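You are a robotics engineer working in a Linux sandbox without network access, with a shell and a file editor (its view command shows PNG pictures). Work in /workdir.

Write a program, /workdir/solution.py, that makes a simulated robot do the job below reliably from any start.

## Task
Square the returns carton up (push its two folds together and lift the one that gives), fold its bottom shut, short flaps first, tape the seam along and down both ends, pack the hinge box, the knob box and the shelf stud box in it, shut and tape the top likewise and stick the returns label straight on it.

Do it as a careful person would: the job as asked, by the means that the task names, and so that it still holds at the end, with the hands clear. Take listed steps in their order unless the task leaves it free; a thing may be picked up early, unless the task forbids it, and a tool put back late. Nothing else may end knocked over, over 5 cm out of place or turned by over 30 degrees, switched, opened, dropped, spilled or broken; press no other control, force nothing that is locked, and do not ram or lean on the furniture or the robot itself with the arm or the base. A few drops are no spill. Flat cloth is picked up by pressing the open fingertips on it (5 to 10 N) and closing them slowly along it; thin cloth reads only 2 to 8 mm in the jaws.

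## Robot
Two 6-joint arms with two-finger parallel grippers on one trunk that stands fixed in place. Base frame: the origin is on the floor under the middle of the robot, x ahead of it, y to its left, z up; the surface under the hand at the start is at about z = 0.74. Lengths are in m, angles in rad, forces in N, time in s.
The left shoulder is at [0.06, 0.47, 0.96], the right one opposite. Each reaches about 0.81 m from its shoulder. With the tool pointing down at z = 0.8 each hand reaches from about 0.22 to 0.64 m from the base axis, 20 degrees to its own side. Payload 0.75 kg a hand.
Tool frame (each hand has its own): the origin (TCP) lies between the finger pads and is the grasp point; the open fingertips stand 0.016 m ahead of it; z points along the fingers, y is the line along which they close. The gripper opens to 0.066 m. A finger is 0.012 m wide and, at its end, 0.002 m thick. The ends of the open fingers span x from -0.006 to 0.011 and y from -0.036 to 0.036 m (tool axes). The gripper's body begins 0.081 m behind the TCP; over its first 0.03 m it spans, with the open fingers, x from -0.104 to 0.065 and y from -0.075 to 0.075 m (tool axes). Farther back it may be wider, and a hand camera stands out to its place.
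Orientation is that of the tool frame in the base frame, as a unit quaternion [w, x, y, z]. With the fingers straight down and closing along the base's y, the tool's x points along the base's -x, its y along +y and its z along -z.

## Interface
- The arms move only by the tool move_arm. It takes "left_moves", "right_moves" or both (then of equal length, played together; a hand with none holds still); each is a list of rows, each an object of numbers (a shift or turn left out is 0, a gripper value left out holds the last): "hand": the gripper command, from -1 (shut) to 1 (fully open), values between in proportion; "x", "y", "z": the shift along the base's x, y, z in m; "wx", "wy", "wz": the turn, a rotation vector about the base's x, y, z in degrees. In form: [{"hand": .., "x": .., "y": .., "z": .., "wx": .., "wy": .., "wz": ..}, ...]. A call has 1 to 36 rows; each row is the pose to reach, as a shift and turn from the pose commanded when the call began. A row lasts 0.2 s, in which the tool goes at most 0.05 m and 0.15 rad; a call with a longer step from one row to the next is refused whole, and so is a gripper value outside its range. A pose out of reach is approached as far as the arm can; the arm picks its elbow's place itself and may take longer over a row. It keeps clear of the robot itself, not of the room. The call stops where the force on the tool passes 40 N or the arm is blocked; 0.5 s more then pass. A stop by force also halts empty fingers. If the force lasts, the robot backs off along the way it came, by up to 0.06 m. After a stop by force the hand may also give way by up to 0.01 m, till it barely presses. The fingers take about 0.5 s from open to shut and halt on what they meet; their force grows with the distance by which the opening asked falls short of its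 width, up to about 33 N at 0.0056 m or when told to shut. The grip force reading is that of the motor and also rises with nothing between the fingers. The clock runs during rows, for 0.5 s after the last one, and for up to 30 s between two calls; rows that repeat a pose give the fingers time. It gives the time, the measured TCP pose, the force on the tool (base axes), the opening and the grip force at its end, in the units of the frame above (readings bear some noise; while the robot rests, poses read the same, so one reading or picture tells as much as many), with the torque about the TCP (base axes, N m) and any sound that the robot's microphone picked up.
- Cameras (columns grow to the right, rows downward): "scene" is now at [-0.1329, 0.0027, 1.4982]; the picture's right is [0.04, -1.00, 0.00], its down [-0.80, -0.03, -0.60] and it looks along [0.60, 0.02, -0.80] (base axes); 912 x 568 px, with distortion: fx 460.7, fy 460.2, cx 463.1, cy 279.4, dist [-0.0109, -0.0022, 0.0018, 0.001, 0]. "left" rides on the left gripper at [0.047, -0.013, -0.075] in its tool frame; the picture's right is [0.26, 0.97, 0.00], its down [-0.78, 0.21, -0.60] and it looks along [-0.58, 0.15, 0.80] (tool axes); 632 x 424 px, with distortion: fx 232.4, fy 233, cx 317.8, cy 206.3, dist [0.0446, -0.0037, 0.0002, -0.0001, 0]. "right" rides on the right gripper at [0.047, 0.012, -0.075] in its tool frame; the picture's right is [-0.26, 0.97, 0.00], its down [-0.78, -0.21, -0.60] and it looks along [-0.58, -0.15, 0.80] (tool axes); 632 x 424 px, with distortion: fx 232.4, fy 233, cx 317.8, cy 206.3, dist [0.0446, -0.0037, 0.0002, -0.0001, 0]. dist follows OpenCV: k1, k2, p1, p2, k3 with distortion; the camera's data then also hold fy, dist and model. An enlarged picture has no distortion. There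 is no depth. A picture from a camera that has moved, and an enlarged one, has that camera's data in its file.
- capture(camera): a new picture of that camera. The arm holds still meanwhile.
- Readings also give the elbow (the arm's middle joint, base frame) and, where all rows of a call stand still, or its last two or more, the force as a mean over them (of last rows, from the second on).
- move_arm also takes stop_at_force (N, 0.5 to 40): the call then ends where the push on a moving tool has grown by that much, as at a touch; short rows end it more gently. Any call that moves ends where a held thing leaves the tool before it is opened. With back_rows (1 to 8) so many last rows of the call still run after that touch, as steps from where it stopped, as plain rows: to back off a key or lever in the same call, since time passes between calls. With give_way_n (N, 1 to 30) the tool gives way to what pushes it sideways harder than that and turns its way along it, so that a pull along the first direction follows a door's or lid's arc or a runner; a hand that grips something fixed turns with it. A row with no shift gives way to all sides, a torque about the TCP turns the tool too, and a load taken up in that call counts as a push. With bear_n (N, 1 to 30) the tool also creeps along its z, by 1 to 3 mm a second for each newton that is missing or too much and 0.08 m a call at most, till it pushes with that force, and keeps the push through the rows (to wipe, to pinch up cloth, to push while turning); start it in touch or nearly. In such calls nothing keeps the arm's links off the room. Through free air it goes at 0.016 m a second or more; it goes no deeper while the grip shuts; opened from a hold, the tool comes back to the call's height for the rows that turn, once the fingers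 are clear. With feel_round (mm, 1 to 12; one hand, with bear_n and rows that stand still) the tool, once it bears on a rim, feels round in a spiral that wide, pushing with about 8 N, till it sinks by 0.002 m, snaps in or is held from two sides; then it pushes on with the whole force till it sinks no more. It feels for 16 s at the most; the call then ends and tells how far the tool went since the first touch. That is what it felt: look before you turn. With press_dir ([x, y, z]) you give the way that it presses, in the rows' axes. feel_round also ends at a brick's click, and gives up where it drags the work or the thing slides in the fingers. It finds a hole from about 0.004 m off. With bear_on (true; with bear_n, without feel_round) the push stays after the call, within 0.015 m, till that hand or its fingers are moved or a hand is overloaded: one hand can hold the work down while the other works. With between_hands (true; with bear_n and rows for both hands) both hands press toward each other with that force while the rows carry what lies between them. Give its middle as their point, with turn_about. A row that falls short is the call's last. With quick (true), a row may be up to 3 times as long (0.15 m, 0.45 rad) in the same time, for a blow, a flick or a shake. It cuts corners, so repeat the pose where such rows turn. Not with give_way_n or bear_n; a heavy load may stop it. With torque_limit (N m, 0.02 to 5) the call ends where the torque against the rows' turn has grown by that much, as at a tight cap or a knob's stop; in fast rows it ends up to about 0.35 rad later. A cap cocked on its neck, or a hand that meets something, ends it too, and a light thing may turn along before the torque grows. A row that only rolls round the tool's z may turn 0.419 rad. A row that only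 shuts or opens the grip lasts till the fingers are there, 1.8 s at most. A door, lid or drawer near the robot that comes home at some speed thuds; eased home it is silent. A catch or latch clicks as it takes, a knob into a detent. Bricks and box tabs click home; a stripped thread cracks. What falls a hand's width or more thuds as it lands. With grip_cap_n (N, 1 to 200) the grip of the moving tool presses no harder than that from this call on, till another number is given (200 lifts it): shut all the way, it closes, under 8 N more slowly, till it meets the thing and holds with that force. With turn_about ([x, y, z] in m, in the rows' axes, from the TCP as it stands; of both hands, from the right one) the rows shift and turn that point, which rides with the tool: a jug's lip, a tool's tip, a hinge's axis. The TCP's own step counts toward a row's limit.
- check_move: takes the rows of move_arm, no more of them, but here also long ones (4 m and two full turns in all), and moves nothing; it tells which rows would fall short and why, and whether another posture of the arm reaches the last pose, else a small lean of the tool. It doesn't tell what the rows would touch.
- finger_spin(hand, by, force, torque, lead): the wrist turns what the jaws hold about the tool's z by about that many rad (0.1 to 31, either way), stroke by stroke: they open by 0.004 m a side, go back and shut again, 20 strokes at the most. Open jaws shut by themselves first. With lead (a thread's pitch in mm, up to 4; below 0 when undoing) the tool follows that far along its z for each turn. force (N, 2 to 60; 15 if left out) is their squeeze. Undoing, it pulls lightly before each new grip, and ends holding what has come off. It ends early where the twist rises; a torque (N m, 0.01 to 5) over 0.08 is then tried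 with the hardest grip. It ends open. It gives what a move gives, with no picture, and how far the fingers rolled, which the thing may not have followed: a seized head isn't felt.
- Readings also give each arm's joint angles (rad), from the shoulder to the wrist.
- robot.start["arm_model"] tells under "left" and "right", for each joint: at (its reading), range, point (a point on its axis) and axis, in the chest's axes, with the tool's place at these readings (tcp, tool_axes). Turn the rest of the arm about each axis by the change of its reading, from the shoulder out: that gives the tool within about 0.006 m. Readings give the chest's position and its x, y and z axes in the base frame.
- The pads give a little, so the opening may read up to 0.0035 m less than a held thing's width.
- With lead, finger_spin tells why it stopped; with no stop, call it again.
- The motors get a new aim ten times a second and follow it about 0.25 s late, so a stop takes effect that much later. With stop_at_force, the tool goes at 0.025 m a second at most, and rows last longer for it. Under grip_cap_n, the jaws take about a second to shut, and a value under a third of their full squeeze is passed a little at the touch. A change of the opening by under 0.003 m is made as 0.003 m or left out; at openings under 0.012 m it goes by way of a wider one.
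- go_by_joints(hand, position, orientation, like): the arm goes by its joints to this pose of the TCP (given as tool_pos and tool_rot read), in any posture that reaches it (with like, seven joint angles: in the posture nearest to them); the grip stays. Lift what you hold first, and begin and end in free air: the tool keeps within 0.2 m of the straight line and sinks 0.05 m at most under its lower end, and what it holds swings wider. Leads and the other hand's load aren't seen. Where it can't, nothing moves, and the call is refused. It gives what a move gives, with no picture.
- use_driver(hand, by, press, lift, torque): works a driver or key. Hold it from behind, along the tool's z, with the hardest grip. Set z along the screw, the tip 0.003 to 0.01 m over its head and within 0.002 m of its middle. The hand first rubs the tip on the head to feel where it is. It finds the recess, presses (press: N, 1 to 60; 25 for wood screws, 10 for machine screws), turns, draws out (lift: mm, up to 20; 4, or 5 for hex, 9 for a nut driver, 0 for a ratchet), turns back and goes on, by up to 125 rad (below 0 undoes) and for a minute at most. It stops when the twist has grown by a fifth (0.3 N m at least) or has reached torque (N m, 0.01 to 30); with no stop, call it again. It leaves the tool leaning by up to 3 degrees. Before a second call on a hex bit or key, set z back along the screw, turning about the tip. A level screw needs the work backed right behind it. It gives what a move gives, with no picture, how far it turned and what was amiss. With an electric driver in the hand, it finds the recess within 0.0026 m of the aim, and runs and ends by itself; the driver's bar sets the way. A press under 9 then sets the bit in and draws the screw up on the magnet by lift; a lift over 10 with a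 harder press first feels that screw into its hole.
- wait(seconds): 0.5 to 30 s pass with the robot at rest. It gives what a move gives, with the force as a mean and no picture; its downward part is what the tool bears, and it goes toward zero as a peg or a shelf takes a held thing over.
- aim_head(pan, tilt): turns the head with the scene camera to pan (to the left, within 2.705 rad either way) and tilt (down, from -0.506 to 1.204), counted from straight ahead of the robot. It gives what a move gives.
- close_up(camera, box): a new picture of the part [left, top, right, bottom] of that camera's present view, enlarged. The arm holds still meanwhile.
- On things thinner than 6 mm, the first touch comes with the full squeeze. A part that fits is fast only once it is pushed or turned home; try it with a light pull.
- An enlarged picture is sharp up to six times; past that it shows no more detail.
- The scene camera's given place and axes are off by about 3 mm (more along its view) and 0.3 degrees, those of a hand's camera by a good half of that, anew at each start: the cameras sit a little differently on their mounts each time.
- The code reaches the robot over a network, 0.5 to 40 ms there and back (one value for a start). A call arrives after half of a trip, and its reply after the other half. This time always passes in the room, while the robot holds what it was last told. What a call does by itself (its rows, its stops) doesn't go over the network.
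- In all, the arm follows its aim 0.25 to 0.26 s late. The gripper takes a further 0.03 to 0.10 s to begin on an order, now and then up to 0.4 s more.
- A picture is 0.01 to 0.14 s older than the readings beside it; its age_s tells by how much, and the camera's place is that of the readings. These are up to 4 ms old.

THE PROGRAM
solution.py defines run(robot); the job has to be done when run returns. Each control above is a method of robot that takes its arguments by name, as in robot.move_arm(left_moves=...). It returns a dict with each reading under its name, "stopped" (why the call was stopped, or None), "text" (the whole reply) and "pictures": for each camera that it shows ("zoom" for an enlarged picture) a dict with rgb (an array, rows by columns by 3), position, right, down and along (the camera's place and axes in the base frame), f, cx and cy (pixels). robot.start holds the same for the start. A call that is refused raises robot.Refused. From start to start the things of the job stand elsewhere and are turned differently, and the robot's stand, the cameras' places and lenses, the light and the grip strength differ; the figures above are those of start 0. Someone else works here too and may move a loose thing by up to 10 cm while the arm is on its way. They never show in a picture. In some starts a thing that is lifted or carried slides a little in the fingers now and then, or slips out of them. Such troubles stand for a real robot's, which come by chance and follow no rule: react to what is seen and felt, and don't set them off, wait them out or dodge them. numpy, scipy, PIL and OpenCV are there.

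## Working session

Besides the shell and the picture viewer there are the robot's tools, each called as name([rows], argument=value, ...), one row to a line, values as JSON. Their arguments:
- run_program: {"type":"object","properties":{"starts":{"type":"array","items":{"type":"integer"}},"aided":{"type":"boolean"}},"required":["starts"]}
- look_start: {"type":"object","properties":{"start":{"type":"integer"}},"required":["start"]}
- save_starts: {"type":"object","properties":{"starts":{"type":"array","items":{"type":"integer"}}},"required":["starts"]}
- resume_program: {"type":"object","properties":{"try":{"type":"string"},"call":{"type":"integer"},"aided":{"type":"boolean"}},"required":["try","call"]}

Start 0 reads:
t: 0.0
left_tool_pos: [0.3708, 0.1912, 0.987]
left_tool_rot: [-0.009, 0.001, 1.0, 0.005]
left_contact_force: [-0.3, -1.1, -0.2]
left_ft_torque: [0.0, 0.0, -0.01]
left_opening: 0.066
left_grip_force: 0.0
left_joint angles: [0.73, 0.229, 0.0, 1.517, 0.003, 1.417, 0.728]
left_elbow: [0.154, 0.3861, 1.2389]
right_tool_pos: [0.334, -0.1118, 0.9976]
right_tool_rot: [-0.008, -0.003, 1.0, -0.009]
right_contact_force: [0.0, 0.1, -0.6]
right_ft_torque: [-0.02, -0.02, -0.01]
right_opening: 0.066
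right_grip_force: 0.0
right_joint angles: [0.918, 0.34, 0.0, 1.314, 0.002, 1.51, 0.911]
right_elbow: [0.1551, -0.346, 1.223]
chest position: [0.0001, 0.0001, 0.9602]
chest axes: [[1.0, 0.0, 0.0], [0.0, 1.0, 0.0], [0.0, 0.0, 1.0]]
head pan, tilt: [0.037, 0.925]
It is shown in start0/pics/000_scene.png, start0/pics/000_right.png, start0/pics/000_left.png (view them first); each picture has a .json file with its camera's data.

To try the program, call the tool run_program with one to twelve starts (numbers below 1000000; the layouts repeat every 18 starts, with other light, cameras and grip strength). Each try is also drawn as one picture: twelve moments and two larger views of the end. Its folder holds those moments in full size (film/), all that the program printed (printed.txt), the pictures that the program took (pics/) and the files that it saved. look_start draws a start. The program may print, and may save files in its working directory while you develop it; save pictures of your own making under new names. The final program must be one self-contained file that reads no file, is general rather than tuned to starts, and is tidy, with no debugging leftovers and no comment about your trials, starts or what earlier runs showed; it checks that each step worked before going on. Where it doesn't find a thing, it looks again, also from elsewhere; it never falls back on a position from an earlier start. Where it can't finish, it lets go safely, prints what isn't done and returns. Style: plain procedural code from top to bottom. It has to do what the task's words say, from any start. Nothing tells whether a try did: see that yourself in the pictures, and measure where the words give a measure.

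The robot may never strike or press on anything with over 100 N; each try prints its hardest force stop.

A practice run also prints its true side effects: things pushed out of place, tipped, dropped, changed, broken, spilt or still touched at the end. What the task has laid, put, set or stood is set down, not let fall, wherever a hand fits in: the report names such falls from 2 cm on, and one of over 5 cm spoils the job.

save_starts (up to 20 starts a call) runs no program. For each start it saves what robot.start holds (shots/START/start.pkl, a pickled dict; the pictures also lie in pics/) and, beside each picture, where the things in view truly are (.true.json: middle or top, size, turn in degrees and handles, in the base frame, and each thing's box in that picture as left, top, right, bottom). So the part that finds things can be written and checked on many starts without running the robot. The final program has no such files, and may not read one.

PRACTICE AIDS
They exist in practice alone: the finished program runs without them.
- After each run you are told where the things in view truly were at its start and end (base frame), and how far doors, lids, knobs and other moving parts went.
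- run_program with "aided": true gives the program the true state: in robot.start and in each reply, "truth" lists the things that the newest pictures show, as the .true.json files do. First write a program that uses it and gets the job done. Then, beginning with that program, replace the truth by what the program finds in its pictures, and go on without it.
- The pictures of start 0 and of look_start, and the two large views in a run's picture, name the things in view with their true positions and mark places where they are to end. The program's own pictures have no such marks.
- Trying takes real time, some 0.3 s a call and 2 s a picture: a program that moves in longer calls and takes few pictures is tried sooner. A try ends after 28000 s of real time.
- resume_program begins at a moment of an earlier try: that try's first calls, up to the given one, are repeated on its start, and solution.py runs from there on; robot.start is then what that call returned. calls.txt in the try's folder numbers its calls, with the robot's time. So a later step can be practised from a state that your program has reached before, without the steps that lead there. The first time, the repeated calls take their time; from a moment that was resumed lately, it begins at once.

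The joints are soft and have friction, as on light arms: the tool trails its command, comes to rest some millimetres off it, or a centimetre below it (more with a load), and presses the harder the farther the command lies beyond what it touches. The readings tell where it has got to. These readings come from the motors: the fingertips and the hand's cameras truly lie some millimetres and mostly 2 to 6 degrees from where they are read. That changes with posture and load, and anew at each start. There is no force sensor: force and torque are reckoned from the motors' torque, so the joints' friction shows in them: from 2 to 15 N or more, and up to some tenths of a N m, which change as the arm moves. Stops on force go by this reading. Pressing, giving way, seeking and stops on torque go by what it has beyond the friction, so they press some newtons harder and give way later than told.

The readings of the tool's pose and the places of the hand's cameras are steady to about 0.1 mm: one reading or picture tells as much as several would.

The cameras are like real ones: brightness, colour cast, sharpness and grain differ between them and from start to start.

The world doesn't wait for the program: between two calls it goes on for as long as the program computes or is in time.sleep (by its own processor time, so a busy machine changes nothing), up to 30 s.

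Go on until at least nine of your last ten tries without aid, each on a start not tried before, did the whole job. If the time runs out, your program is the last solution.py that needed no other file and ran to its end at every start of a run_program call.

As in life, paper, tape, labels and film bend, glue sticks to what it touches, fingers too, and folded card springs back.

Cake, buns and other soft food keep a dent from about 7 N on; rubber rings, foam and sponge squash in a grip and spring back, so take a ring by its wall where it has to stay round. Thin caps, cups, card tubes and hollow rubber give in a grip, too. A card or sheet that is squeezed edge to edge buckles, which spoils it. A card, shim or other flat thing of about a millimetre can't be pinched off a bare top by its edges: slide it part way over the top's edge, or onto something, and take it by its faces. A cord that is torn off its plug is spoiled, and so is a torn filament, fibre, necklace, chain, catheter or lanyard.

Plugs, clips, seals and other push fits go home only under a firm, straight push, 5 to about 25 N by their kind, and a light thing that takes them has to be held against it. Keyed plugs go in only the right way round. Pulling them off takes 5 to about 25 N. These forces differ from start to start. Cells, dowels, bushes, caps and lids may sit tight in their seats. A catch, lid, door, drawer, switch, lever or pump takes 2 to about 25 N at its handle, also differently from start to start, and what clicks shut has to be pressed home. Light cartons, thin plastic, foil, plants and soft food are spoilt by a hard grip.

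```bash
cd /workdir; ls -laR . | head -50; for f in start0/pics/*.json; do echo $f; cat $f; echo; done; nproc; free -g; python3 -V
```

```text
.:
total 16
drwxr-xr-x  4 agent agent 4096 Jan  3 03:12 .
drwxr-xr-x 22 root  root  4096 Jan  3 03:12 ..
drwxr-xr-x  2 agent agent 4096 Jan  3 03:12 pics
drwxr-xr-x  3 agent agent 4096 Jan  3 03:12 start0

./pics:
total 8
drwxr-xr-x 2 agent agent 4096 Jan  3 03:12 .
drwxr-xr-x 4 agent agent 4096 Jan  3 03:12 ..

./start0:
total 12
drwxr-xr-x 3 agent agent 4096 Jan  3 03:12 .
drwxr-xr-x 4 agent agent 4096 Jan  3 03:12 ..
drwxr-xr-x 2 agent agent 4096 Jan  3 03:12 pics

./start0/pics:
total 1556
drwxr-xr-x 2 agent agent   4096 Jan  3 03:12 .
drwxr-xr-x 3 agent agent   4096 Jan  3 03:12 ..
-rw-r--r-- 1 agent agent    275 Jan  1  1970 000_left.json
-rw-r--r-- 1 agent agent 346483 Jan  1  1970 000_left.png
-rw-r--r-- 1 agent agent    278 Jan  1  1970 000_right.json
-rw-r--r-- 1 agent agent 405166 Jan  1  1970 000_right.png
-rw-r--r-- 1 agent agent    274 Jan  1  1970 000_scene.json
-rw-r--r-- 1 agent agent 816915 Jan  1  1970 000_scene.png
start0/pics/000_left.json
{"position": [0.3245, 0.1782, 1.063], "right": [-0.2548, 0.9669, 0.0171], "down": [0.7856, 0.1967, 0.5866], "along": [0.5637, 0.1629, -0.8098], "f": 232.4, "cx": 317.8, "cy": 206.3, "fy": 233.0, "dist": [0.0446, -0.0037, 0.0002, -0.0001, 0], "model": "radial", "age_s": 0.04}
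start0/pics/000_right.json
{"position": [0.288, -0.0987, 1.074], "right": [0.2498, 0.9681, -0.0184], "down": [0.7855, -0.1915, 0.5884], "along": [0.5661, -0.1615, -0.8083], "f": 232.4, "cx": 317.8, "cy": 206.3, "fy": 233.0, "dist": [0.0446, -0.0037, 0.0002, -0.0001, 0], "model": "radial", "age_s": 0.049}
start0/pics/000_scene.json
{"position": [-0.1329, 0.0027, 1.4982], "right": [0.0363, -0.9993, 0.0], "down": [-0.798, -0.029, -0.602], "along": [0.6016, 0.0219, -0.7985], "f": 460.7, "cx": 463.1, "cy": 279.4, "fy": 460.2, "dist": [-0.0109, -0.0022, 0.0018, 0.001, 0], "model": "radial", "age_s": 0.031}
2
               total        used        free      shared  buff/cache   available
Mem:               3           0           3           0           0           3
Swap:              0           0           0
Python 3.13.15
```

View /workdir/start0/pics/000_scene.png

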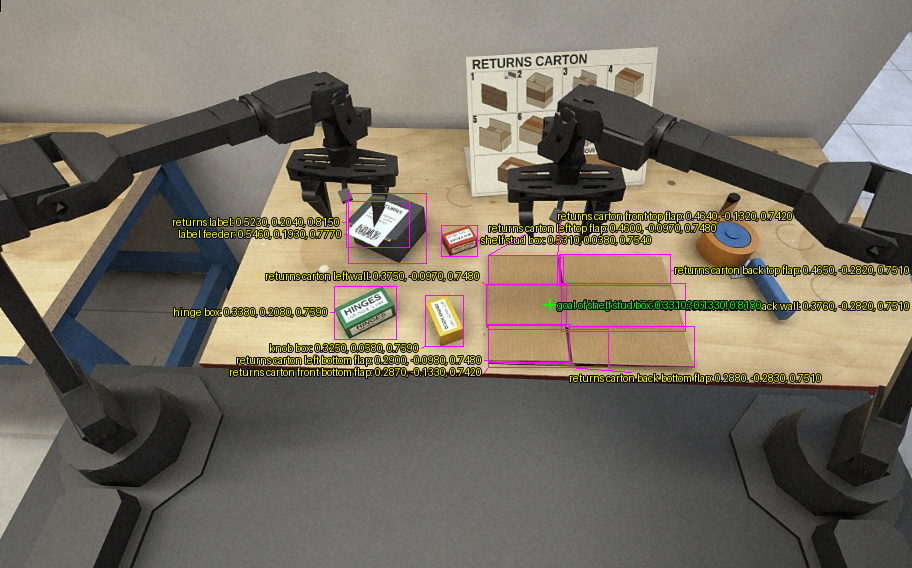

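View /workdir/start0/pics/000_right.png

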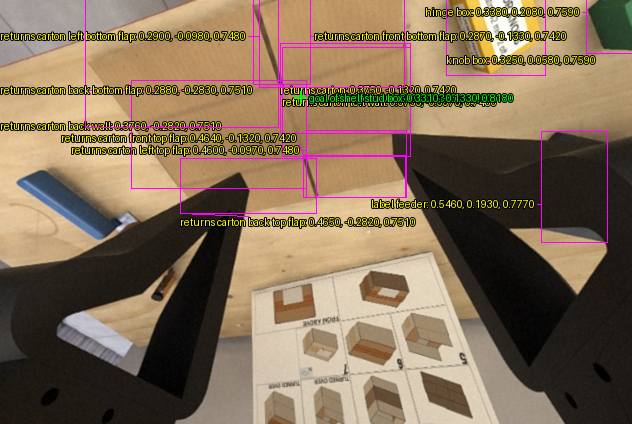

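View /workdir/start0/pics/000_left.png

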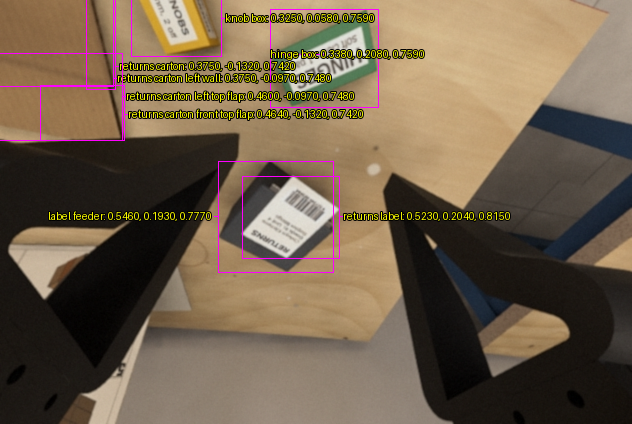

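save_starts(starts=[0,1,2,3,4,5,6,7,8,9,10,11,12,13,14,15,16,17])

```text
shots/0: start.pkl, pics/000_scene.true.json, pics/000_right.true.json, pics/000_left.true.json
shots/1: start.pkl, pics/000_scene.true.json, pics/000_right.true.json, pics/000_left.true.json
shots/2: start.pkl, pics/000_scene.true.json, pics/000_right.true.json, pics/000_left.true.json
shots/3: start.pkl, pics/000_scene.true.json, pics/000_right.true.json, pics/000_left.true.json
shots/4: start.pkl, pics/000_scene.true.json, pics/000_right.true.json, pics/000_left.true.json
shots/5: start.pkl, pics/000_scene.true.json, pics/000_right.true.json, pics/000_left.true.json
shots/6: start.pkl, pics/000_scene.true.json, pics/000_right.true.json, pics/000_left.true.json
shots/7: start.pkl, pics/000_scene.true.json, pics/000_right.true.json, pics/000_left.true.json
shots/8: start.pkl, pics/000_scene.true.json, pics/000_right.true.json, pics/000_left.true.json
shots/9: start.pkl, pics/000_scene.true.json, pics/000_right.true.json, pics/000_left.true.json
shots/10: start.pkl, pics/000_scene.true.json, pics/000_right.true.json, pics/000_left.true.json
shots/11: start.pkl, pics/000_scene.true.json, pics/000_right.true.json, pics/000_left.true.json
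shots/12: start.pkl, pics/000_scene.true.json, pics/000_right.true.json, pics/000_left.true.json
shots/13: start.pkl, pics/000_scene.true.json, pics/000_right.true.json, pics/000_left.true.json
shots/14: start.pkl, pics/000_scene.true.json, pics/000_right.true.json, pics/000_left.true.json
shots/15: start.pkl, pics/000_scene.true.json, pics/000_right.true.json, pics/000_left.true.json
shots/16: start.pkl, pics/000_scene.true.json, pics/000_right.true.json, pics/000_left.true.json
shots/17: start.pkl, pics/000_scene.true.json, pics/000_right.true.json, pics/000_left.true.json
```

```bash
cd /workdir; ls -R shots | head -40; cat shots/0/pics/*scene*.true.json
```

```text
shots:
0
1
10
11
12
13
14
15
16
17
2
3
4
5
6
7
8
9

shots/0:
pics
start.pkl

shots/0/pics:
000_left.json
000_left.png
000_left.true.json
000_right.json
000_right.png
000_right.true.json
000_scene.json
000_scene.png
000_scene.true.json

shots/1:
pics
start.pkl

shots/1/pics:
{"time_s": 0.0, "things": [{"name": "returns carton", "centre": [0.375, -0.132, 0.742], "size": [0.22, 0.101, 0.004], "yaw": -90.0, "tilt": 0, "foot_top_z": [0.74, 0.743]}, {"name": "hinge box", "centre": [0.338, 0.208, 0.759], "size": [0.1, 0.052, 0.038], "yaw": -56.0, "tilt": 0, "foot_top_z": [0.74, 0.778], "box": [334, 286, 396, 339]}, {"name": "returns carton inside", "top": [0.331, -0.133, 0.818], "size": [0.208, 0.138], "yaw": -90.0}, {"name": "knob box", "centre": [0.325, 0.058, 0.759], "size": [0.08, 0.045, 0.038], "yaw": 24.0, "tilt": 0, "foot_top_z": [0.74, 0.778], "box": [425, 295, 463, 346]}, {"name": "shelf stud box", "centre": [0.531, 0.038, 0.754], "size": [0.065, 0.042, 0.028], "yaw": 117.0, "tilt": 0, "foot_top_z": [0.74, 0.768], "box": [441, 225, 477, 256]}, {"name": "returns label", "centre": [0.523, 0.204, 0.815],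 "size": [0.076, 0.114, 0.0], "yaw": -117.0, "tilt": 0, "foot_top_z": [0.814, 0.816], "box": [346, 201, 409, 247]}, {"name": "returns carton left wall", "centre": [0.375, -0.097, 0.748], "moves": "turns", "axis": [-1.0, -0.01, 0.0], "pivot": [0.376, -0.172, 0.749], "now": 2.0, "shut_open": [90.0, 0.0], "box": [486, 284, 566, 325]}, {"name": "returns carton left bottom flap", "centre": [0.29, -0.098, 0.748], "handles": [[0.261, -0.122, 0.749]], "moves": "turns", "axis": [0.01, -1.0, 0.03], "pivot": [0.328, -0.097, 0.748], "now": 0.0, "shut_open": [90.0, 0.0], "box": [488, 324, 569, 362]}, {"name": "returns carton front bottom flap", "centre": [0.287, -0.133, 0.742], "handles": [[0.257, -0.097, 0.742]], "moves": "turns", "axis": [-0.01, 1.0, 0.0], "pivot": [0.325, -0.133, 0.742], "now": 0.0, "shut_open": [90.0, 0.0], "box": [488, 329, 608, 367]}, {"name": "label feeder", "centre": [0.546, 0.193, 0.777], "size": [0.12, 0.118, 0.075], "yaw": -117.0, "tilt": 0, "foot_top_z": [0.74, 0.815], "box": [348, 193, 426, 263]}, {"name": "returns carton left top flap", "centre": [0.46, -0.097, 0.748], "handles": [[0.49, -0.096, 0.748]], "moves": "turns", "axis": [-0.01, 1.0, -0.03], "pivot": [0.422, -0.097, 0.748], "now": 0.0, "shut_open": [90.0, 0.0], "box": [488, 255, 560, 284]}, {"name": "returns carton front top flap", "centre": [0.464, -0.132, 0.742], "handles": [[0.494, -0.131, 0.742]], "moves": "turns", "axis": [0.01, -1.0, 0.0], "pivot": [0.426, -0.132, 0.742], "now": 0.0, "shut_open": [90.0, 0.0], "box": [557, 257, 563, 284]}, {"name": "returns carton back wall", "centre": [0.376, -0.282, 0.751], "moves": "turns", "axis": [-1.0, -0.01, 0.0], "pivot": [0.377, -0.392, 0.749], "now": 178.0, "shut_open": [90.0, 0.0], "box": [561, 283, 685, 331]}, {"name": "returns carton back bottom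 flap", "centre": [0.288, -0.283, 0.751], "handles": [[0.258, -0.319, 0.751]], "moves": "turns", "axis": [0.01, -1.0, 0.0], "pivot": [0.326, -0.283, 0.751], "now": 0.0, "shut_open": [90.0, 0.0], "box": [569, 326, 694, 367]}, {"name": "returns carton back top flap", "centre": [0.465, -0.282, 0.751], "handles": [[0.495, -0.281, 0.751]], "moves": "turns", "axis": [-0.01, 1.0, 0.0], "pivot": [0.427, -0.282, 0.751], "now": 0.0, "shut_open": [90.0, 0.0], "box": [559, 254, 670, 285]}]}
```

```bash
cd /workdir; cat > t1.py <<'E'
import json,pickle,glob
for s in range(18):
    d={}
    for c in ['scene','left','right']:
        for t in json.load(open(f'shots/{s}/pics/000_{c}.true.json'))['things']: d[t['name']]=t
    print('---',s)
    for n,t in d.items():
        if 'flap' in n or 'wall' in n:
            if 'left wall' in n: print('  ',n,t['now'], t['pivot'])
            continue
        print('  ',n,t.get('centre',t.get('top')),t['size'],t['yaw'])
st=pickle.load(open('shots/0/start.pkl','rb'))
for k,v in st.items():
    if k!='pictures': print(k,v)
E
python3 t1.py
python3 - <<'E'
from PIL import Image
W=Image.new('RGB',(1800,1500))
for s in range(18):
    im=Image.open(f'/workdir/shots/{s}/pics/000_scene.png').crop((160,40,860,420)).resize((600,325))
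    if s<12: W.paste(im,((s%3)*600,(s//3)*325))
W.crop((0,0,1800,1300)).save('/workdir/m.png')
E
```

```text
--- 0
   returns carton [0.375, -0.132, 0.742] [0.22, 0.101, 0.004] -90.0
   hinge box [0.338, 0.208, 0.759] [0.1, 0.052, 0.038] -56.0
   returns carton inside [0.331, -0.133, 0.818] [0.208, 0.138] -90.0
   knob box [0.325, 0.058, 0.759] [0.08, 0.045, 0.038] 24.0
   shelf stud box [0.531, 0.038, 0.754] [0.065, 0.042, 0.028] 117.0
   returns label [0.523, 0.204, 0.815] [0.076, 0.114, 0.0] -117.0
   returns carton left wall 2.0 [0.376, -0.172, 0.749]
   label feeder [0.546, 0.193, 0.777] [0.12, 0.118, 0.075] -117.0
--- 1
   returns carton [0.434, -0.083, 0.742] [0.22, 0.101, 0.004] -79.0
   hinge box [0.262, 0.247, 0.759] [0.1, 0.052, 0.038] 177.0
   returns carton inside [0.39, -0.092, 0.818] [0.208, 0.138] -79.0
   knob box [0.282, 0.078, 0.759] [0.08, 0.045, 0.038] 100.0
   shelf stud box [0.428, 0.098, 0.754] [0.065, 0.042, 0.028] -31.0
   returns label [0.401, 0.24, 0.815] [0.076, 0.114, 0.0] -64.0
   returns carton left wall 2.0 [0.442, -0.122, 0.749]
   label feeder [0.424, 0.252, 0.777] [0.12, 0.118, 0.075] -64.0
   leaflet [0.72, -0.114, 0.873] [0.42, 0.193, 0.265] -78.0
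--- 2
   returns carton [0.482, -0.081, 0.742] [0.22, 0.101, 0.004] -95.0
   hinge box [0.424, 0.277, 0.759] [0.1, 0.052, 0.038] 153.0
   returns carton inside [0.437, -0.078, 0.818] [0.208, 0.138] -95.0
   knob box [0.405, 0.121, 0.759] [0.08, 0.045, 0.038] -10.0
   shelf stud box [0.553, 0.091, 0.754] [0.065, 0.042, 0.028] 23.0
   returns label [0.602, 0.258, 0.815] [0.076, 0.114, 0.0] -66.0
   returns carton left wall 2.0 [0.479, -0.121, 0.749]
   label feeder [0.626, 0.268, 0.777] [0.12, 0.118, 0.075] -66.0
--- 3
   returns carton [0.389, -0.041, 0.742] [0.22, 0.101, 0.004] -114.0
   hinge box [0.442, 0.133, 0.759] [0.1, 0.052, 0.038] -9.0
   returns carton inside [0.348, -0.023, 0.818] [0.208, 0.138] -114.0
   knob box [0.26, 0.187, 0.759] [0.08, 0.045, 0.038] -75.0
   shelf stud box [0.32, 0.311, 0.754] [0.065, 0.042, 0.028] -73.0
   returns label [0.451, 0.263, 0.815] [0.076, 0.114, 0.0] -75.0
   label feeder [0.476, 0.269, 0.777] [0.12, 0.118, 0.075] -75.0
   returns carton left wall 2.0 [0.373, -0.077, 0.749]
   leaflet [0.702, -0.026, 0.873] [0.42, 0.193, 0.265] -94.0
--- 4
   hinge box [0.503, 0.21, 0.759] [0.1, 0.052, 0.038] -86.0
   returns carton inside [0.389, -0.153, 0.818] [0.208, 0.138] -91.0
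   knob box [0.385, 0.104, 0.759] [0.08, 0.045, 0.038] 10.0
   shelf stud box [0.616, 0.061, 0.754] [0.065, 0.042, 0.028] -178.0
   returns label [0.605, 0.189, 0.815] [0.076, 0.114, 0.0] -106.0
   returns carton left wall 2.0 [0.433, -0.193, 0.749]
--- 5
   hinge box [0.448, 0.242, 0.759] [0.1, 0.052, 0.038] 179.0
   returns carton inside [0.463, -0.145, 0.818] [0.208, 0.138] -100.0
   knob box [0.351, 0.072, 0.759] [0.08, 0.045, 0.038] 33.0
   shelf stud box [0.526, 0.04, 0.754] [0.065, 0.042, 0.028] 158.0
   returns label [0.585, 0.174, 0.815] [0.076, 0.114, 0.0] -97.0
   returns carton left wall 2.0 [0.5, -0.192, 0.749]
--- 6
   returns carton [0.424, -0.061, 0.742] [0.22, 0.101, 0.004] -84.0
   hinge box [0.448, 0.281, 0.759] [0.1, 0.052, 0.038] -33.0
   returns carton inside [0.38, -0.066, 0.818] [0.208, 0.138] -84.0
   knob box [0.37, 0.113, 0.759] [0.08, 0.045, 0.038] 163.0
   shelf stud box [0.526, 0.162, 0.754] [0.065, 0.042, 0.028] 54.0
   returns label [0.557, 0.31, 0.815] [0.076, 0.114, 0.0] -95.0
   returns carton left wall 2.0 [0.428, -0.101, 0.749]
   label feeder [0.583, 0.308, 0.777] [0.12, 0.118, 0.075] -95.0
   blue tape gun [0.436, -0.401, 0.769] [0.307, 0.125, 0.058] 14.0
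--- 7
   returns carton [0.456, -0.183, 0.742] [0.22, 0.101, 0.004] -58.0
   hinge box [0.47, 0.157, 0.759] [0.1, 0.052, 0.038] 29.0
   returns carton inside [0.419, -0.207, 0.818] [0.208, 0.138] -58.0
   knob box [0.495, 0.004, 0.759] [0.08, 0.045, 0.038] 178.0
   shelf stud box [0.642, -0.072, 0.754] [0.065, 0.042, 0.028] 24.0
   returns label [0.66, 0.116, 0.815] [0.076, 0.114, 0.0] -66.0
   returns carton left wall 2.0 [0.478, -0.217, 0.749]
   label feeder [0.684, 0.127, 0.777] [0.12, 0.118, 0.075] -66.0
--- 8
   returns carton [0.421, -0.145, 0.742] [0.22, 0.101, 0.004] -117.0
   hinge box [0.334, 0.161, 0.759] [0.1, 0.052, 0.038] -1.0
   returns carton inside [0.381, -0.125, 0.818] [0.208, 0.138] -117.0
   knob box [0.467, 0.048, 0.759] [0.08, 0.045, 0.038] -174.0
   shelf stud box [0.596, -0.041, 0.754] [0.065, 0.042, 0.028] -97.0
   returns label [0.574, 0.117, 0.815] [0.076, 0.114, 0.0] -91.0
   returns carton left wall 2.0 [0.403, -0.181, 0.749]
   label feeder [0.6, 0.117, 0.777] [0.12, 0.118, 0.075] -91.0
   leaflet [0.749, -0.246, 0.873] [0.42, 0.193, 0.265] -89.0
--- 9
   returns carton [0.306, -0.247, 0.742] [0.22, 0.101, 0.004] -90.0
   hinge box [0.245, 0.158, 0.759] [0.1, 0.052, 0.038] -104.0
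   returns carton inside [0.262, -0.247, 0.818] [0.208, 0.138] -90.0
   knob box [0.239, -0.03, 0.759] [0.08, 0.045, 0.038] 106.0
   shelf stud box [0.402, -0.079, 0.754] [0.065, 0.042, 0.028] -24.0
   returns label [0.365, 0.119, 0.815] [0.076, 0.114, 0.0] -54.0
   label feeder [0.386, 0.134, 0.777] [0.12, 0.118, 0.075] -54.0
   leaflet [0.609, -0.269, 0.873] [0.42, 0.193, 0.265] -92.0
   returns carton left wall 2.0 [0.306, -0.287, 0.749]
--- 10
   returns carton [0.397, -0.164, 0.742] [0.22, 0.101, 0.004] -112.0
   hinge box [0.38, 0.108, 0.759] [0.1, 0.052, 0.038] -76.0
   returns carton inside [0.355, -0.148, 0.818] [0.208, 0.138] -112.0
   knob box [0.25, 0.039, 0.759] [0.08, 0.045, 0.038] 84.0
   shelf stud box [0.529, -0.006, 0.754] [0.065, 0.042, 0.028] 94.0
   returns label [0.47, 0.125, 0.815] [0.076, 0.114, 0.0] -90.0
   returns carton left wall 2.0 [0.382, -0.201, 0.749]
   label feeder [0.496, 0.125, 0.777] [0.12, 0.118, 0.075] -90.0
   leaflet [0.719, -0.25, 0.873] [0.42, 0.193, 0.265] -90.0
--- 11
   returns carton [0.401, -0.153, 0.742] [0.22, 0.101, 0.004] -97.0
   hinge box [0.317, 0.29, 0.759] [0.1, 0.052, 0.038] 82.0
   returns carton inside [0.357, -0.148, 0.818] [0.208, 0.138] -97.0
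   knob box [0.358, 0.055, 0.759] [0.08, 0.045, 0.038] -103.0
   shelf stud box [0.482, 0.039, 0.754] [0.065, 0.042, 0.028] -87.0
   returns label [0.587, 0.115, 0.815] [0.076, 0.114, 0.0] -79.0
   returns carton left wall 2.0 [0.396, -0.193, 0.749]
   label feeder [0.613, 0.12, 0.777] [0.12, 0.118, 0.075] -79.0
--- 12
   hinge box [0.503, -0.082, 0.759] [0.1, 0.052, 0.038] -149.0
   returns carton inside [0.468, -0.253, 0.818] [0.208, 0.138] -110.0
   knob box [0.487, 0.038, 0.759] [0.08, 0.045, 0.038] 85.0
   shelf stud box [0.358, -0.124, 0.754] [0.065, 0.042, 0.028] -162.0
   returns label [0.578, 0.049, 0.815] [0.076, 0.114, 0.0] -80.0
   returns carton left wall 2.0 [0.496, -0.306, 0.749]
   label feeder [0.604, 0.053, 0.777] [0.12, 0.118, 0.075] -80.0
   blue tape gun [0.494, -0.665, 0.769] [0.307, 0.125, 0.058] 3.0
--- 13
   returns carton [0.365, -0.175, 0.742] [0.22, 0.101, 0.004] -90.0
   hinge box [0.338, 0.192, 0.759] [0.1, 0.052, 0.038] 38.0
   returns carton inside [0.32, -0.175, 0.818] [0.208, 0.138] -90.0
   knob box [0.248, 0.045, 0.759] [0.08, 0.045, 0.038] 26.0
   shelf stud box [0.505, 0.011, 0.754] [0.065, 0.042, 0.028] 27.0
   returns label [0.47, 0.125, 0.815] [0.076, 0.114, 0.0] -90.0
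   returns carton left wall 2.0 [0.365, -0.215, 0.749]
   label feeder [0.496, 0.125, 0.777] [0.12, 0.118, 0.075] -90.0
--- 14
   returns carton [0.433, -0.163, 0.742] [0.22, 0.101, 0.004] -123.0
   hinge box [0.256, 0.103, 0.759] [0.1, 0.052, 0.038] -142.0
   returns carton inside [0.396, -0.138, 0.818] [0.208, 0.138] -123.0
   knob box [0.315, 0.276, 0.759] [0.08, 0.045, 0.038] 125.0
   shelf stud box [0.534, 0.024, 0.754] [0.065, 0.042, 0.028] 62.0
   returns label [0.47, 0.175, 0.815] [0.076, 0.114, 0.0] -90.0
   label feeder [0.496, 0.175, 0.777] [0.12, 0.118, 0.075] -90.0
   returns carton left wall 2.0 [0.411, -0.196, 0.749]
   leaflet [0.719, -0.2, 0.873] [0.42, 0.193, 0.265] -90.0
--- 15
   returns carton [0.487, -0.051, 0.742] [0.22, 0.101, 0.004] -94.0
   hinge box [0.426, 0.257, 0.759] [0.1, 0.052, 0.038] 18.0
   returns carton inside [0.443, -0.049, 0.818] [0.208, 0.138] -94.0
   knob box [0.371, 0.374, 0.759] [0.08, 0.045, 0.038] -42.0
   shelf stud box [0.45, 0.124, 0.754] [0.065, 0.042, 0.028] 58.0
   returns label [0.54, 0.332, 0.815] [0.076, 0.114, 0.0] -80.0
   returns carton left wall 2.0 [0.485, -0.091, 0.749]
   label feeder [0.566, 0.337, 0.777] [0.12, 0.118, 0.075] -80.0
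--- 16
   returns carton [0.36, -0.122, 0.742] [0.22, 0.101, 0.004] -83.0
   hinge box [0.246, 0.186, 0.759] [0.1, 0.052, 0.038] -93.0
   returns carton inside [0.316, -0.128, 0.818] [0.208, 0.138] -83.0
   knob box [0.382, 0.051, 0.759] [0.08, 0.045, 0.038] 143.0
   shelf stud box [0.436, 0.148, 0.754] [0.065, 0.042, 0.028] 124.0
   returns label [0.535, 0.127, 0.815] [0.076, 0.114, 0.0] -98.0
   returns carton left wall 2.0 [0.365, -0.162, 0.749]
   label feeder [0.56, 0.123, 0.777] [0.12, 0.118, 0.075] -98.0
--- 17
   returns carton [0.428, -0.191, 0.742] [0.22, 0.101, 0.004] -60.0
   hinge box [0.348, 0.117, 0.759] [0.1, 0.052, 0.038] -89.0
   returns carton inside [0.39, -0.214, 0.818] [0.208, 0.138] -60.0
   knob box [0.381, 0.0, 0.759] [0.08, 0.045, 0.038] -128.0
   shelf stud box [0.492, 0.038, 0.754] [0.065, 0.042, 0.028] -81.0
   returns label [0.635, 0.173, 0.815] [0.076, 0.114, 0.0] -88.0
   returns carton left wall 2.0 [0.448, -0.226, 0.749]
   blue tape gun [0.525, -0.52, 0.769] [0.307, 0.125, 0.058] 22.0
   label feeder [0.661, 0.174, 0.777] [0.12, 0.118, 0.075] -88.0
stopped None
text t: 0.0
left_tool_pos: [0.3708, 0.1912, 0.987]
left_tool_rot: [-0.009, 0.001, 1.0, 0.005]
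left_contact_force: [-0.3, -1.1, -0.2]
left_ft_torque: [0.0, 0.0, -0.01]
left_opening: 0.066
left_grip_force: 0.0
left_joint angles: [0.73, 0.229, 0.0, 1.517, 0.003, 1.417, 0.728]
left_elbow: [0.154, 0.3861, 1.2389]
right_tool_pos: [0.334, -0.1118, 0.9976]
right_tool_rot: [-0.008, -0.003, 1.0, -0.009]
right_contact_force: [0.0, 0.1, -0.6]
right_ft_torque: [-0.02, -0.02, -0.01]
right_opening: 0.066
right_grip_force: 0.0
right_joint angles: [0.918, 0.34, 0.0, 1.314, 0.002, 1.51, 0.911]
right_elbow: [0.1551, -0.346, 1.223]
chest position: [0.0001, 0.0001, 0.9602]
chest axes: [[1.0, 0.0, 0.0], [0.0, 1.0, 0.0], [0.0, 0.0, 1.0]]
head pan, tilt: [0.037, 0.925]
t 0.0
left_tool_pos [0.3708, 0.1912, 0.987]
left_tool_rot [-0.009, 0.001, 1.0, 0.005]
left_contact_force [-0.3, -1.1, -0.2]
left_ft_torque [0.0, 0.0, -0.01]
left_opening 0.066
left_grip_force 0.0
left_joint angles [0.73, 0.229, 0.0, 1.517, 0.003, 1.417, 0.728]
left_elbow [0.154, 0.3861, 1.2389]
right_tool_pos [0.334, -0.1118, 0.9976]
right_tool_rot [-0.008, -0.003, 1.0, -0.009]
right_contact_force [0.0, 0.1, -0.6]
right_ft_torque [-0.02, -0.02, -0.01]
right_opening 0.066
right_grip_force 0.0
right_joint angles [0.918, 0.34, 0.0, 1.314, 0.002, 1.51, 0.911]
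right_elbow [0.1551, -0.346, 1.223]
chest position [0.0001, 0.0001, 0.9602]
chest axes [[1.0, 0.0, 0.0], [0.0, 1.0, 0.0], [0.0, 0.0, 1.0]]
head pan, tilt [0.037, 0.925]
arm_model {'left': {'at': [0.7299, 0.22899, 0.0, 1.51582, 0.00332, 1.41738, 0.7271], 'range': [[-3.05433, 3.05433], [-1.81514, 1.22173], [0.0, 0.0], [0.03491, 3.10669], [-3.05433, 3.05433], [-1.8326, 2.19911], [-3.05433, 3.05433]], 'point': [[0.06, 0.47, -0.048], [0.06, 0.47, 0.0], [0.06, 0.47, 0.0], [0.154, 0.3859, 0.2786], [0.3008, 0.2546, 0.244], [0.3742, 0.1889, 0.2267], [0.3723, 0.1901, 0.122]], 'axis': [[0.0, 0.0, -1.0], [0.6668, 0.7453, 0.0], [0.0, 0.0, 0.0], [0.6668, 0.7453, 0.0], [-0.734, 0.6567, 0.1732], [0.6663, 0.7457, -0.0033], [0.0176, -0.0113, 0.9998]], 'slides': [False, False, False, False, False, False, False], 'tcp': [0.3707, 0.1912, 0.027], 'tool_axes': [[-0.9999, 0.0014, 0.0168], [0.0016, 0.9999, 0.0113], [-0.0168, 0.0113, -0.9998]]}, 'right': {'at': [0.91717, 0.34121, 0.0, 1.31423, 0.00175, 1.50936, 0.91071], 'range': [[-3.05433, 3.05433], [-1.81514, 1.22173], [0.0, 0.0], [0.03491, 3.10669], [-3.05433, 3.05433], [-1.8326, 2.19911], [-3.05433, 3.05433]], 'point': [[0.06, -0.47, -0.0481], [0.06, -0.47, 0.0], [0.06, -0.47, 0.0], [0.1552, -0.3458, 0.2628], [0.2763, -0.1875, 0.2459], [0.3369, -0.1084, 0.2374], [0.3353, -0.1103, 0.1327]], 'axis': [[0.0, 0.0, 1.0], [-0.7939, 0.6081, 0.0], [0.0, 0.0, 0.0], [-0.7939, 0.6081, 0.0], [0.6059, 0.791, -0.0846], [-0.7938, 0.6082, 0.0018], [-0.0156, -0.0174, -0.9997]], 'slides': [False, False, False, False, False, False, False], 'tcp': [0.3339, -0.1119, 0.0377], 'tool_axes': [[-0.9999, -0.0053, 0.0149], [-0.0056, 0.9998, -0.0173], [-0.0148, -0.0174, -0.9997]]}}
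```

View /workdir/m.png

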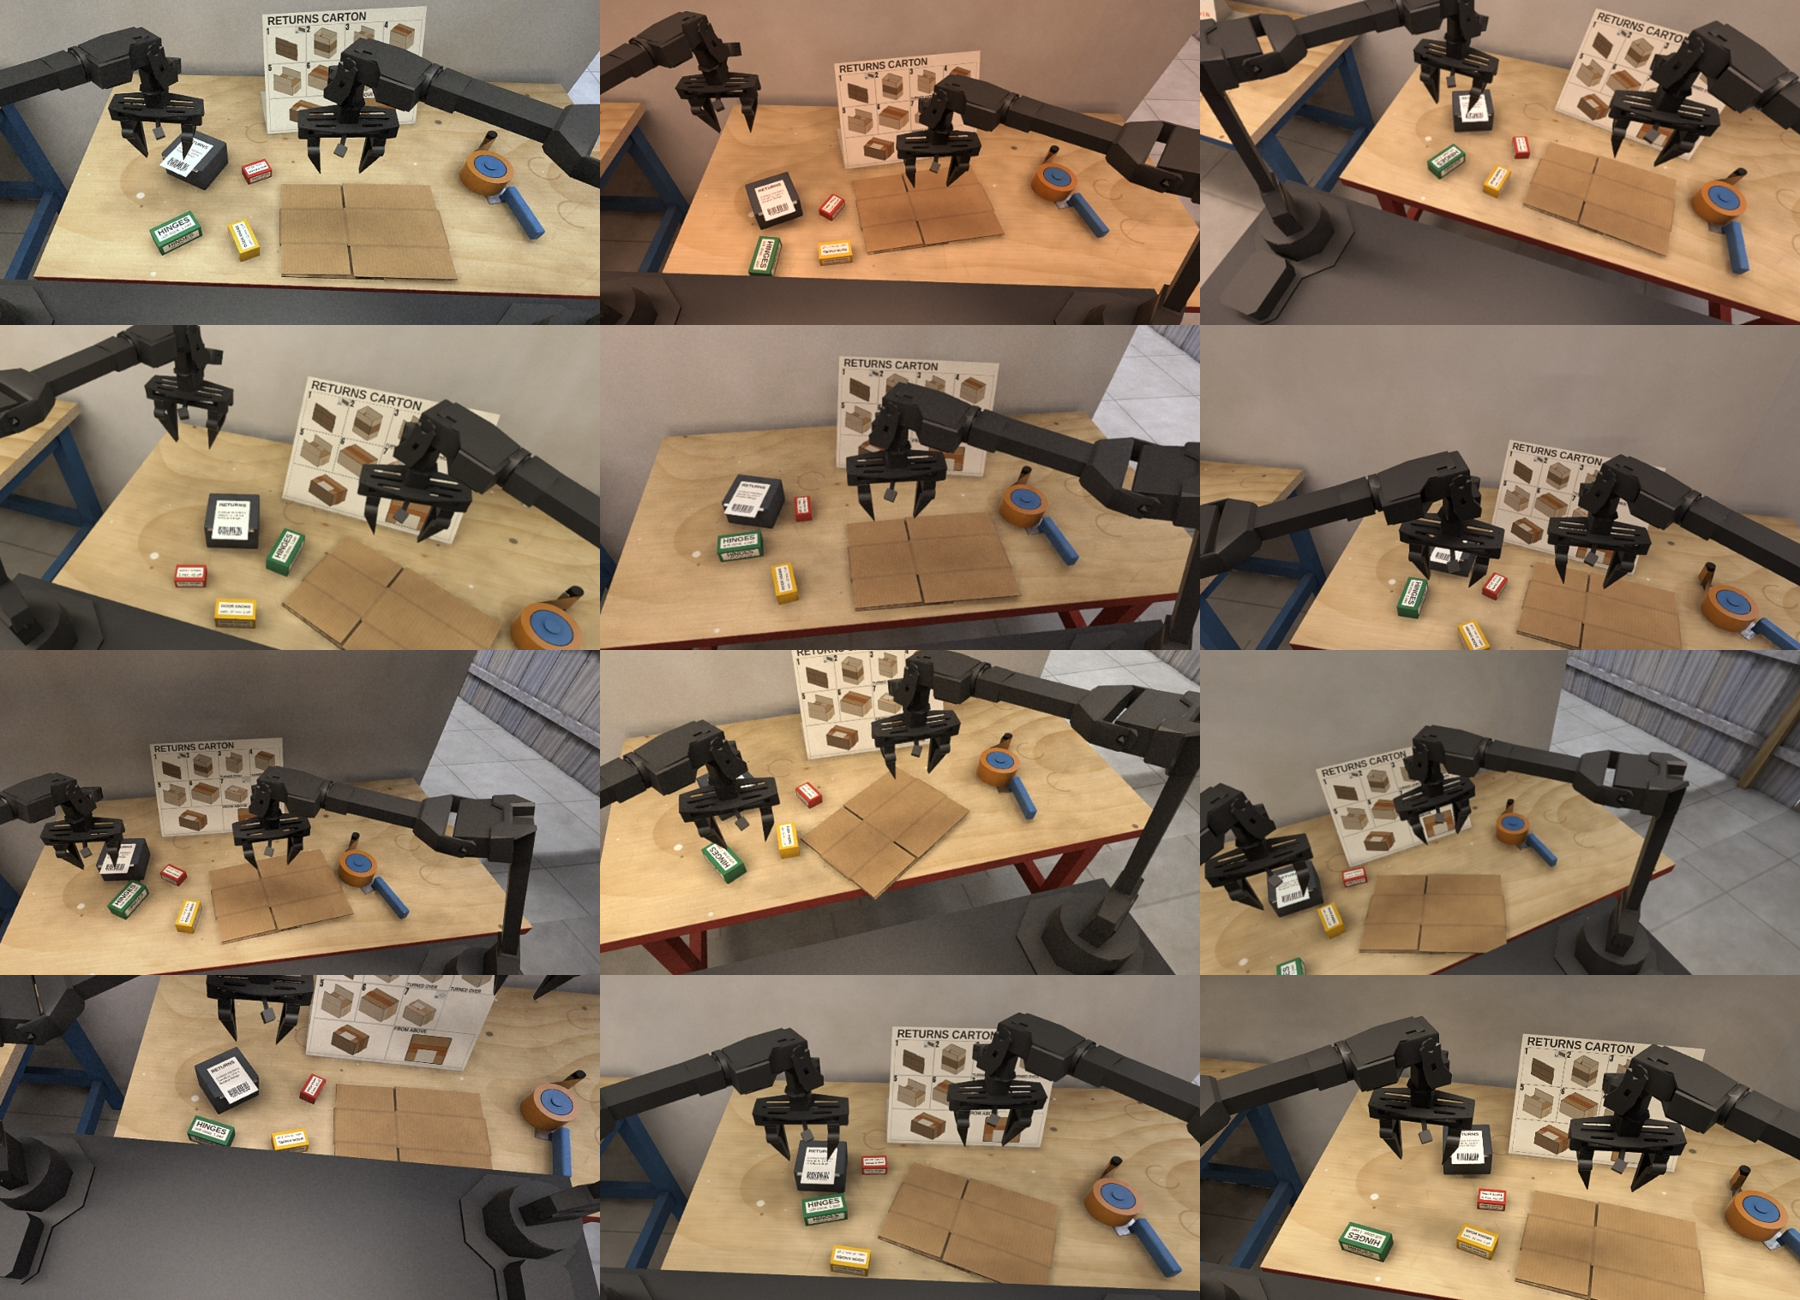

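```bash
cd /workdir; cat > solution.py <<'E'
import numpy as np, json
from PIL import Image
def run(robot):
    print(json.dumps(robot.start.get('truth'))[:6000])
    L=[dict(x=-0.005*i,y=0.012*i,z=0.004*i) for i in range(1,21)]
    R=[dict(x=-0.002*i,y=-0.02*i,z=0.008*i) for i in range(1,21)]
    r=robot.move_arm(left_moves=L,right_moves=R)
    print(r['text'])
    print(r.keys())
    r=robot.capture(camera='scene')
    print(r['text'])
    for box in ([455,40,675,205],[455,40,570,130],[555,40,675,130],[460,110,570,200],[555,110,675,200],[680,180,820,330],[335,180,445,275],[470,240,710,380],[470,300,590,380],[590,300,710,380]):
        r=robot.close_up(camera='scene',box=box)
        print(r['text'], {k:(v.shape if k=='rgb' else v) for k,v in r['pictures']['zoom'].items()})
E
```

```text
(no output)
```

run_program(starts=[0], aided=true)

```text
start 0: the program ran to its end; ended at 5 s after 12 calls; force stops 0; side effects: none; picture: runs/002_start0/film.png
truly, at the start (base frame, m): returns carton middle [0.375, -0.132, 0.742], turned -90.0 degrees; hinge box middle [0.338, 0.208, 0.759], turned -56.0 degrees; returns carton inside top [0.331, -0.133, 0.818], turned -90.0 degrees; knob box middle [0.325, 0.058, 0.759], turned 24.0 degrees; shelf stud box middle [0.531, 0.038, 0.754], turned 117.0 degrees; returns label middle [0.523, 0.204, 0.815], turned -117.0 degrees; returns carton left wall middle [0.375, -0.097, 0.748], turned to 2.0 degrees (shut 90.0, open 0.0); returns carton left bottom flap middle [0.29, -0.098, 0.748], turned to 0.0 degrees (shut 90.0, open 0.0); returns carton front bottom flap middle [0.287, -0.133, 0.742], turned to 0.0 degrees (shut 90.0, open 0.0); label feeder middle [0.546, 0.193, 0.777], turned -117.0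 degrees; returns carton left top flap middle [0.46, -0.097, 0.748], turned to 0.0 degrees (shut 90.0, open 0.0); returns carton front top flap middle [0.464, -0.132, 0.742], turned to 0.0 degrees (shut 90.0, open 0.0); returns carton back wall middle [0.376, -0.282, 0.751], turned to 178.0 degrees (shut 90.0, open 0.0); returns carton back bottom flap middle [0.288, -0.283, 0.751], turned to 0.0 degrees (shut 90.0, open 0.0); returns carton back top flap middle [0.465, -0.282, 0.751], turned to 0.0 degrees (shut 90.0, open 0.0)
truly, at the end (base frame, m): returns carton middle [0.375, -0.132, 0.742], turned -90.0 degrees; hinge box middle [0.338, 0.208, 0.759], turned -56.0 degrees; returns carton inside top [0.331, -0.133, 0.818], turned -90.0 degrees; knob box middle [0.325, 0.058, 0.759], turned 24.0 degrees; shelf stud box middle [0.531, 0.038, 0.754], turned 117.0 degrees; returns label middle [0.523, 0.204, 0.815], turned -117.0 degrees
truly, parts that move: returns carton left wall turns from 90 (shut) to 0 (open) degrees: 2 at the start, 2 to 2 on the way, 2 at the end; returns carton left bottom flap turns from 90 (shut) to 0 (open) degrees: 0 at the start, 0 to 0 on the way, 0 at the end; returns carton front bottom flap turns from 90 (shut) to 0 (open) degrees: 0 at the start, 0 to 0 on the way, 0 at the end; returns carton left top flap turns from 90 (shut) to 0 (open) degrees: 0 at the start, 0 to 0 on the way, 0 at the end; returns carton front top flap turns from 90 (shut) to 0 (open) degrees: 0 at the start, 0 to 0 on the way, 0 at the end; returns carton back wall turns from 90 (shut) to 0 (open) degrees: 178 at the start, 178 to 178 on the way, 178 at the end; returns carton back bottom flap turns from 90 (shut) to 0 (open) degrees: 0 at the start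, 0 to 0 on the way, 0 at the end; returns carton back top flap turns from 90 (shut) to 0 (open) degrees: 0 at the start, 0 to 0 on the way, 0 at the end
3, 'cx': 145.5, 'cy': 1511.8, 'age_s': 0.02, 'rgb': (572, 912, 3)}
6.23 times; it has an f, cx and cy of its own {'position': array([-0.1329,  0.0027,  1.4982]), 'right': array([ 0.0363, -0.9993,  0.    ]), 'down': array([-0.798, -0.029, -0.602]), 'along': array([ 0.6016,  0.0219, -0.7985]), 'f': 2871.5, 'cx': -495.1, 'cy': 1506.6, 'age_s': 0.037, 'rgb': (572, 912, 3)}
6.30 times; it has an f, cx and cy of its own {'position': array([-0.1329,  0.0027,  1.4982]), 'right': array([ 0.0363, -0.9993,  0.    ]), 'down': array([-0.798, -0.029, -0.602]), 'along': array([ 0.6016,  0.0219, -0.7985]), 'f': 2903.3, 'cx': 128.4, 'cy': 1072.9, 'age_s': 0.031, 'rgb': (572, 912, 3)}
6.28 times; it has an f, cx and cy of its own {'position': array([-0.1329,  0.0027,  1.4982]), 'right': array([ 0.0363, -0.9993,  0.    ]), 'down': array([-0.798, -0.029, -0.602]), 'along': array([ 0.6016,  0.0219, -0.7985]), 'f': 2895.3, 'cx': -501.5, 'cy': 1072.1, 'age_s': 0.047, 'rgb': (572, 912, 3)}
3.78 times; it has an f, cx and cy of its own {'position': array([-0.1329,  0.0027,  1.4982]), 'right': array([ 0.0363, -0.9993,  0.    ]), 'down': array([-0.798, -0.029, -0.602]), 'along': array([ 0.6016,  0.0219, -0.7985]), 'f': 1739.7, 'cx': -632.2, 'cy': 380.7, 'age_s': 0.031, 'rgb': (572, 912, 3)}
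5.99 times; it has an f, cx and cy of its own {'position': array([-0.1329,  0.0027,  1.4982]), 'right': array([ 0.0363, -0.9993,  0.    ]), 'down': array([-0.798, -0.029, -0.602]), 'along': array([ 0.6016,  0.0219, -0.7985]), 'f': 2758.2, 'cx': 894.7, 'cy': 598.1, 'age_s': 0.048, 'rgb': (572, 912, 3)}
3.79 times; it has an f, cx and cy of its own {'position': array([-0.1329,  0.0027,  1.4982]), 'right': array([ 0.0363, -0.9993,  0.    ]), 'down': array([-0.798, -0.029, -0.602]), 'along': array([ 0.6016,  0.0219, -0.7985]), 'f': 1746.5, 'cx': -26.1, 'cy': 170.4, 'age_s': 0.031, 'rgb': (572, 912, 3)}
7.14 times; it has an f, cx and cy of its own {'position': array([-0.1329,  0.0027,  1.4982]), 'right': array([ 0.0363, -0.9993,  0.    ]), 'down': array([-0.798, -0.029, -0.602]), 'along': array([ 0.6016,  0.0219, -0.7985]), 'f': 3288.6, 'cx': -21.3, 'cy': -147.0, 'age_s': 0.048, 'rgb': (572, 912, 3)}
7.12 times; it has an f, cx and cy of its own {'position': array([-0.1329,  0.0027,  1.4982]), 'right': array([ 0.0363, -0.9993,  0.    ]), 'down': array([-0.798, -0.029, -0.602]), 'along': array([ 0.6016,  0.0219, -0.7985]), 'f': 3281.7, 'cx': -876.5, 'cy': -145.6, 'age_s': 0.031, 'rgb': (572, 912, 3)}
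```

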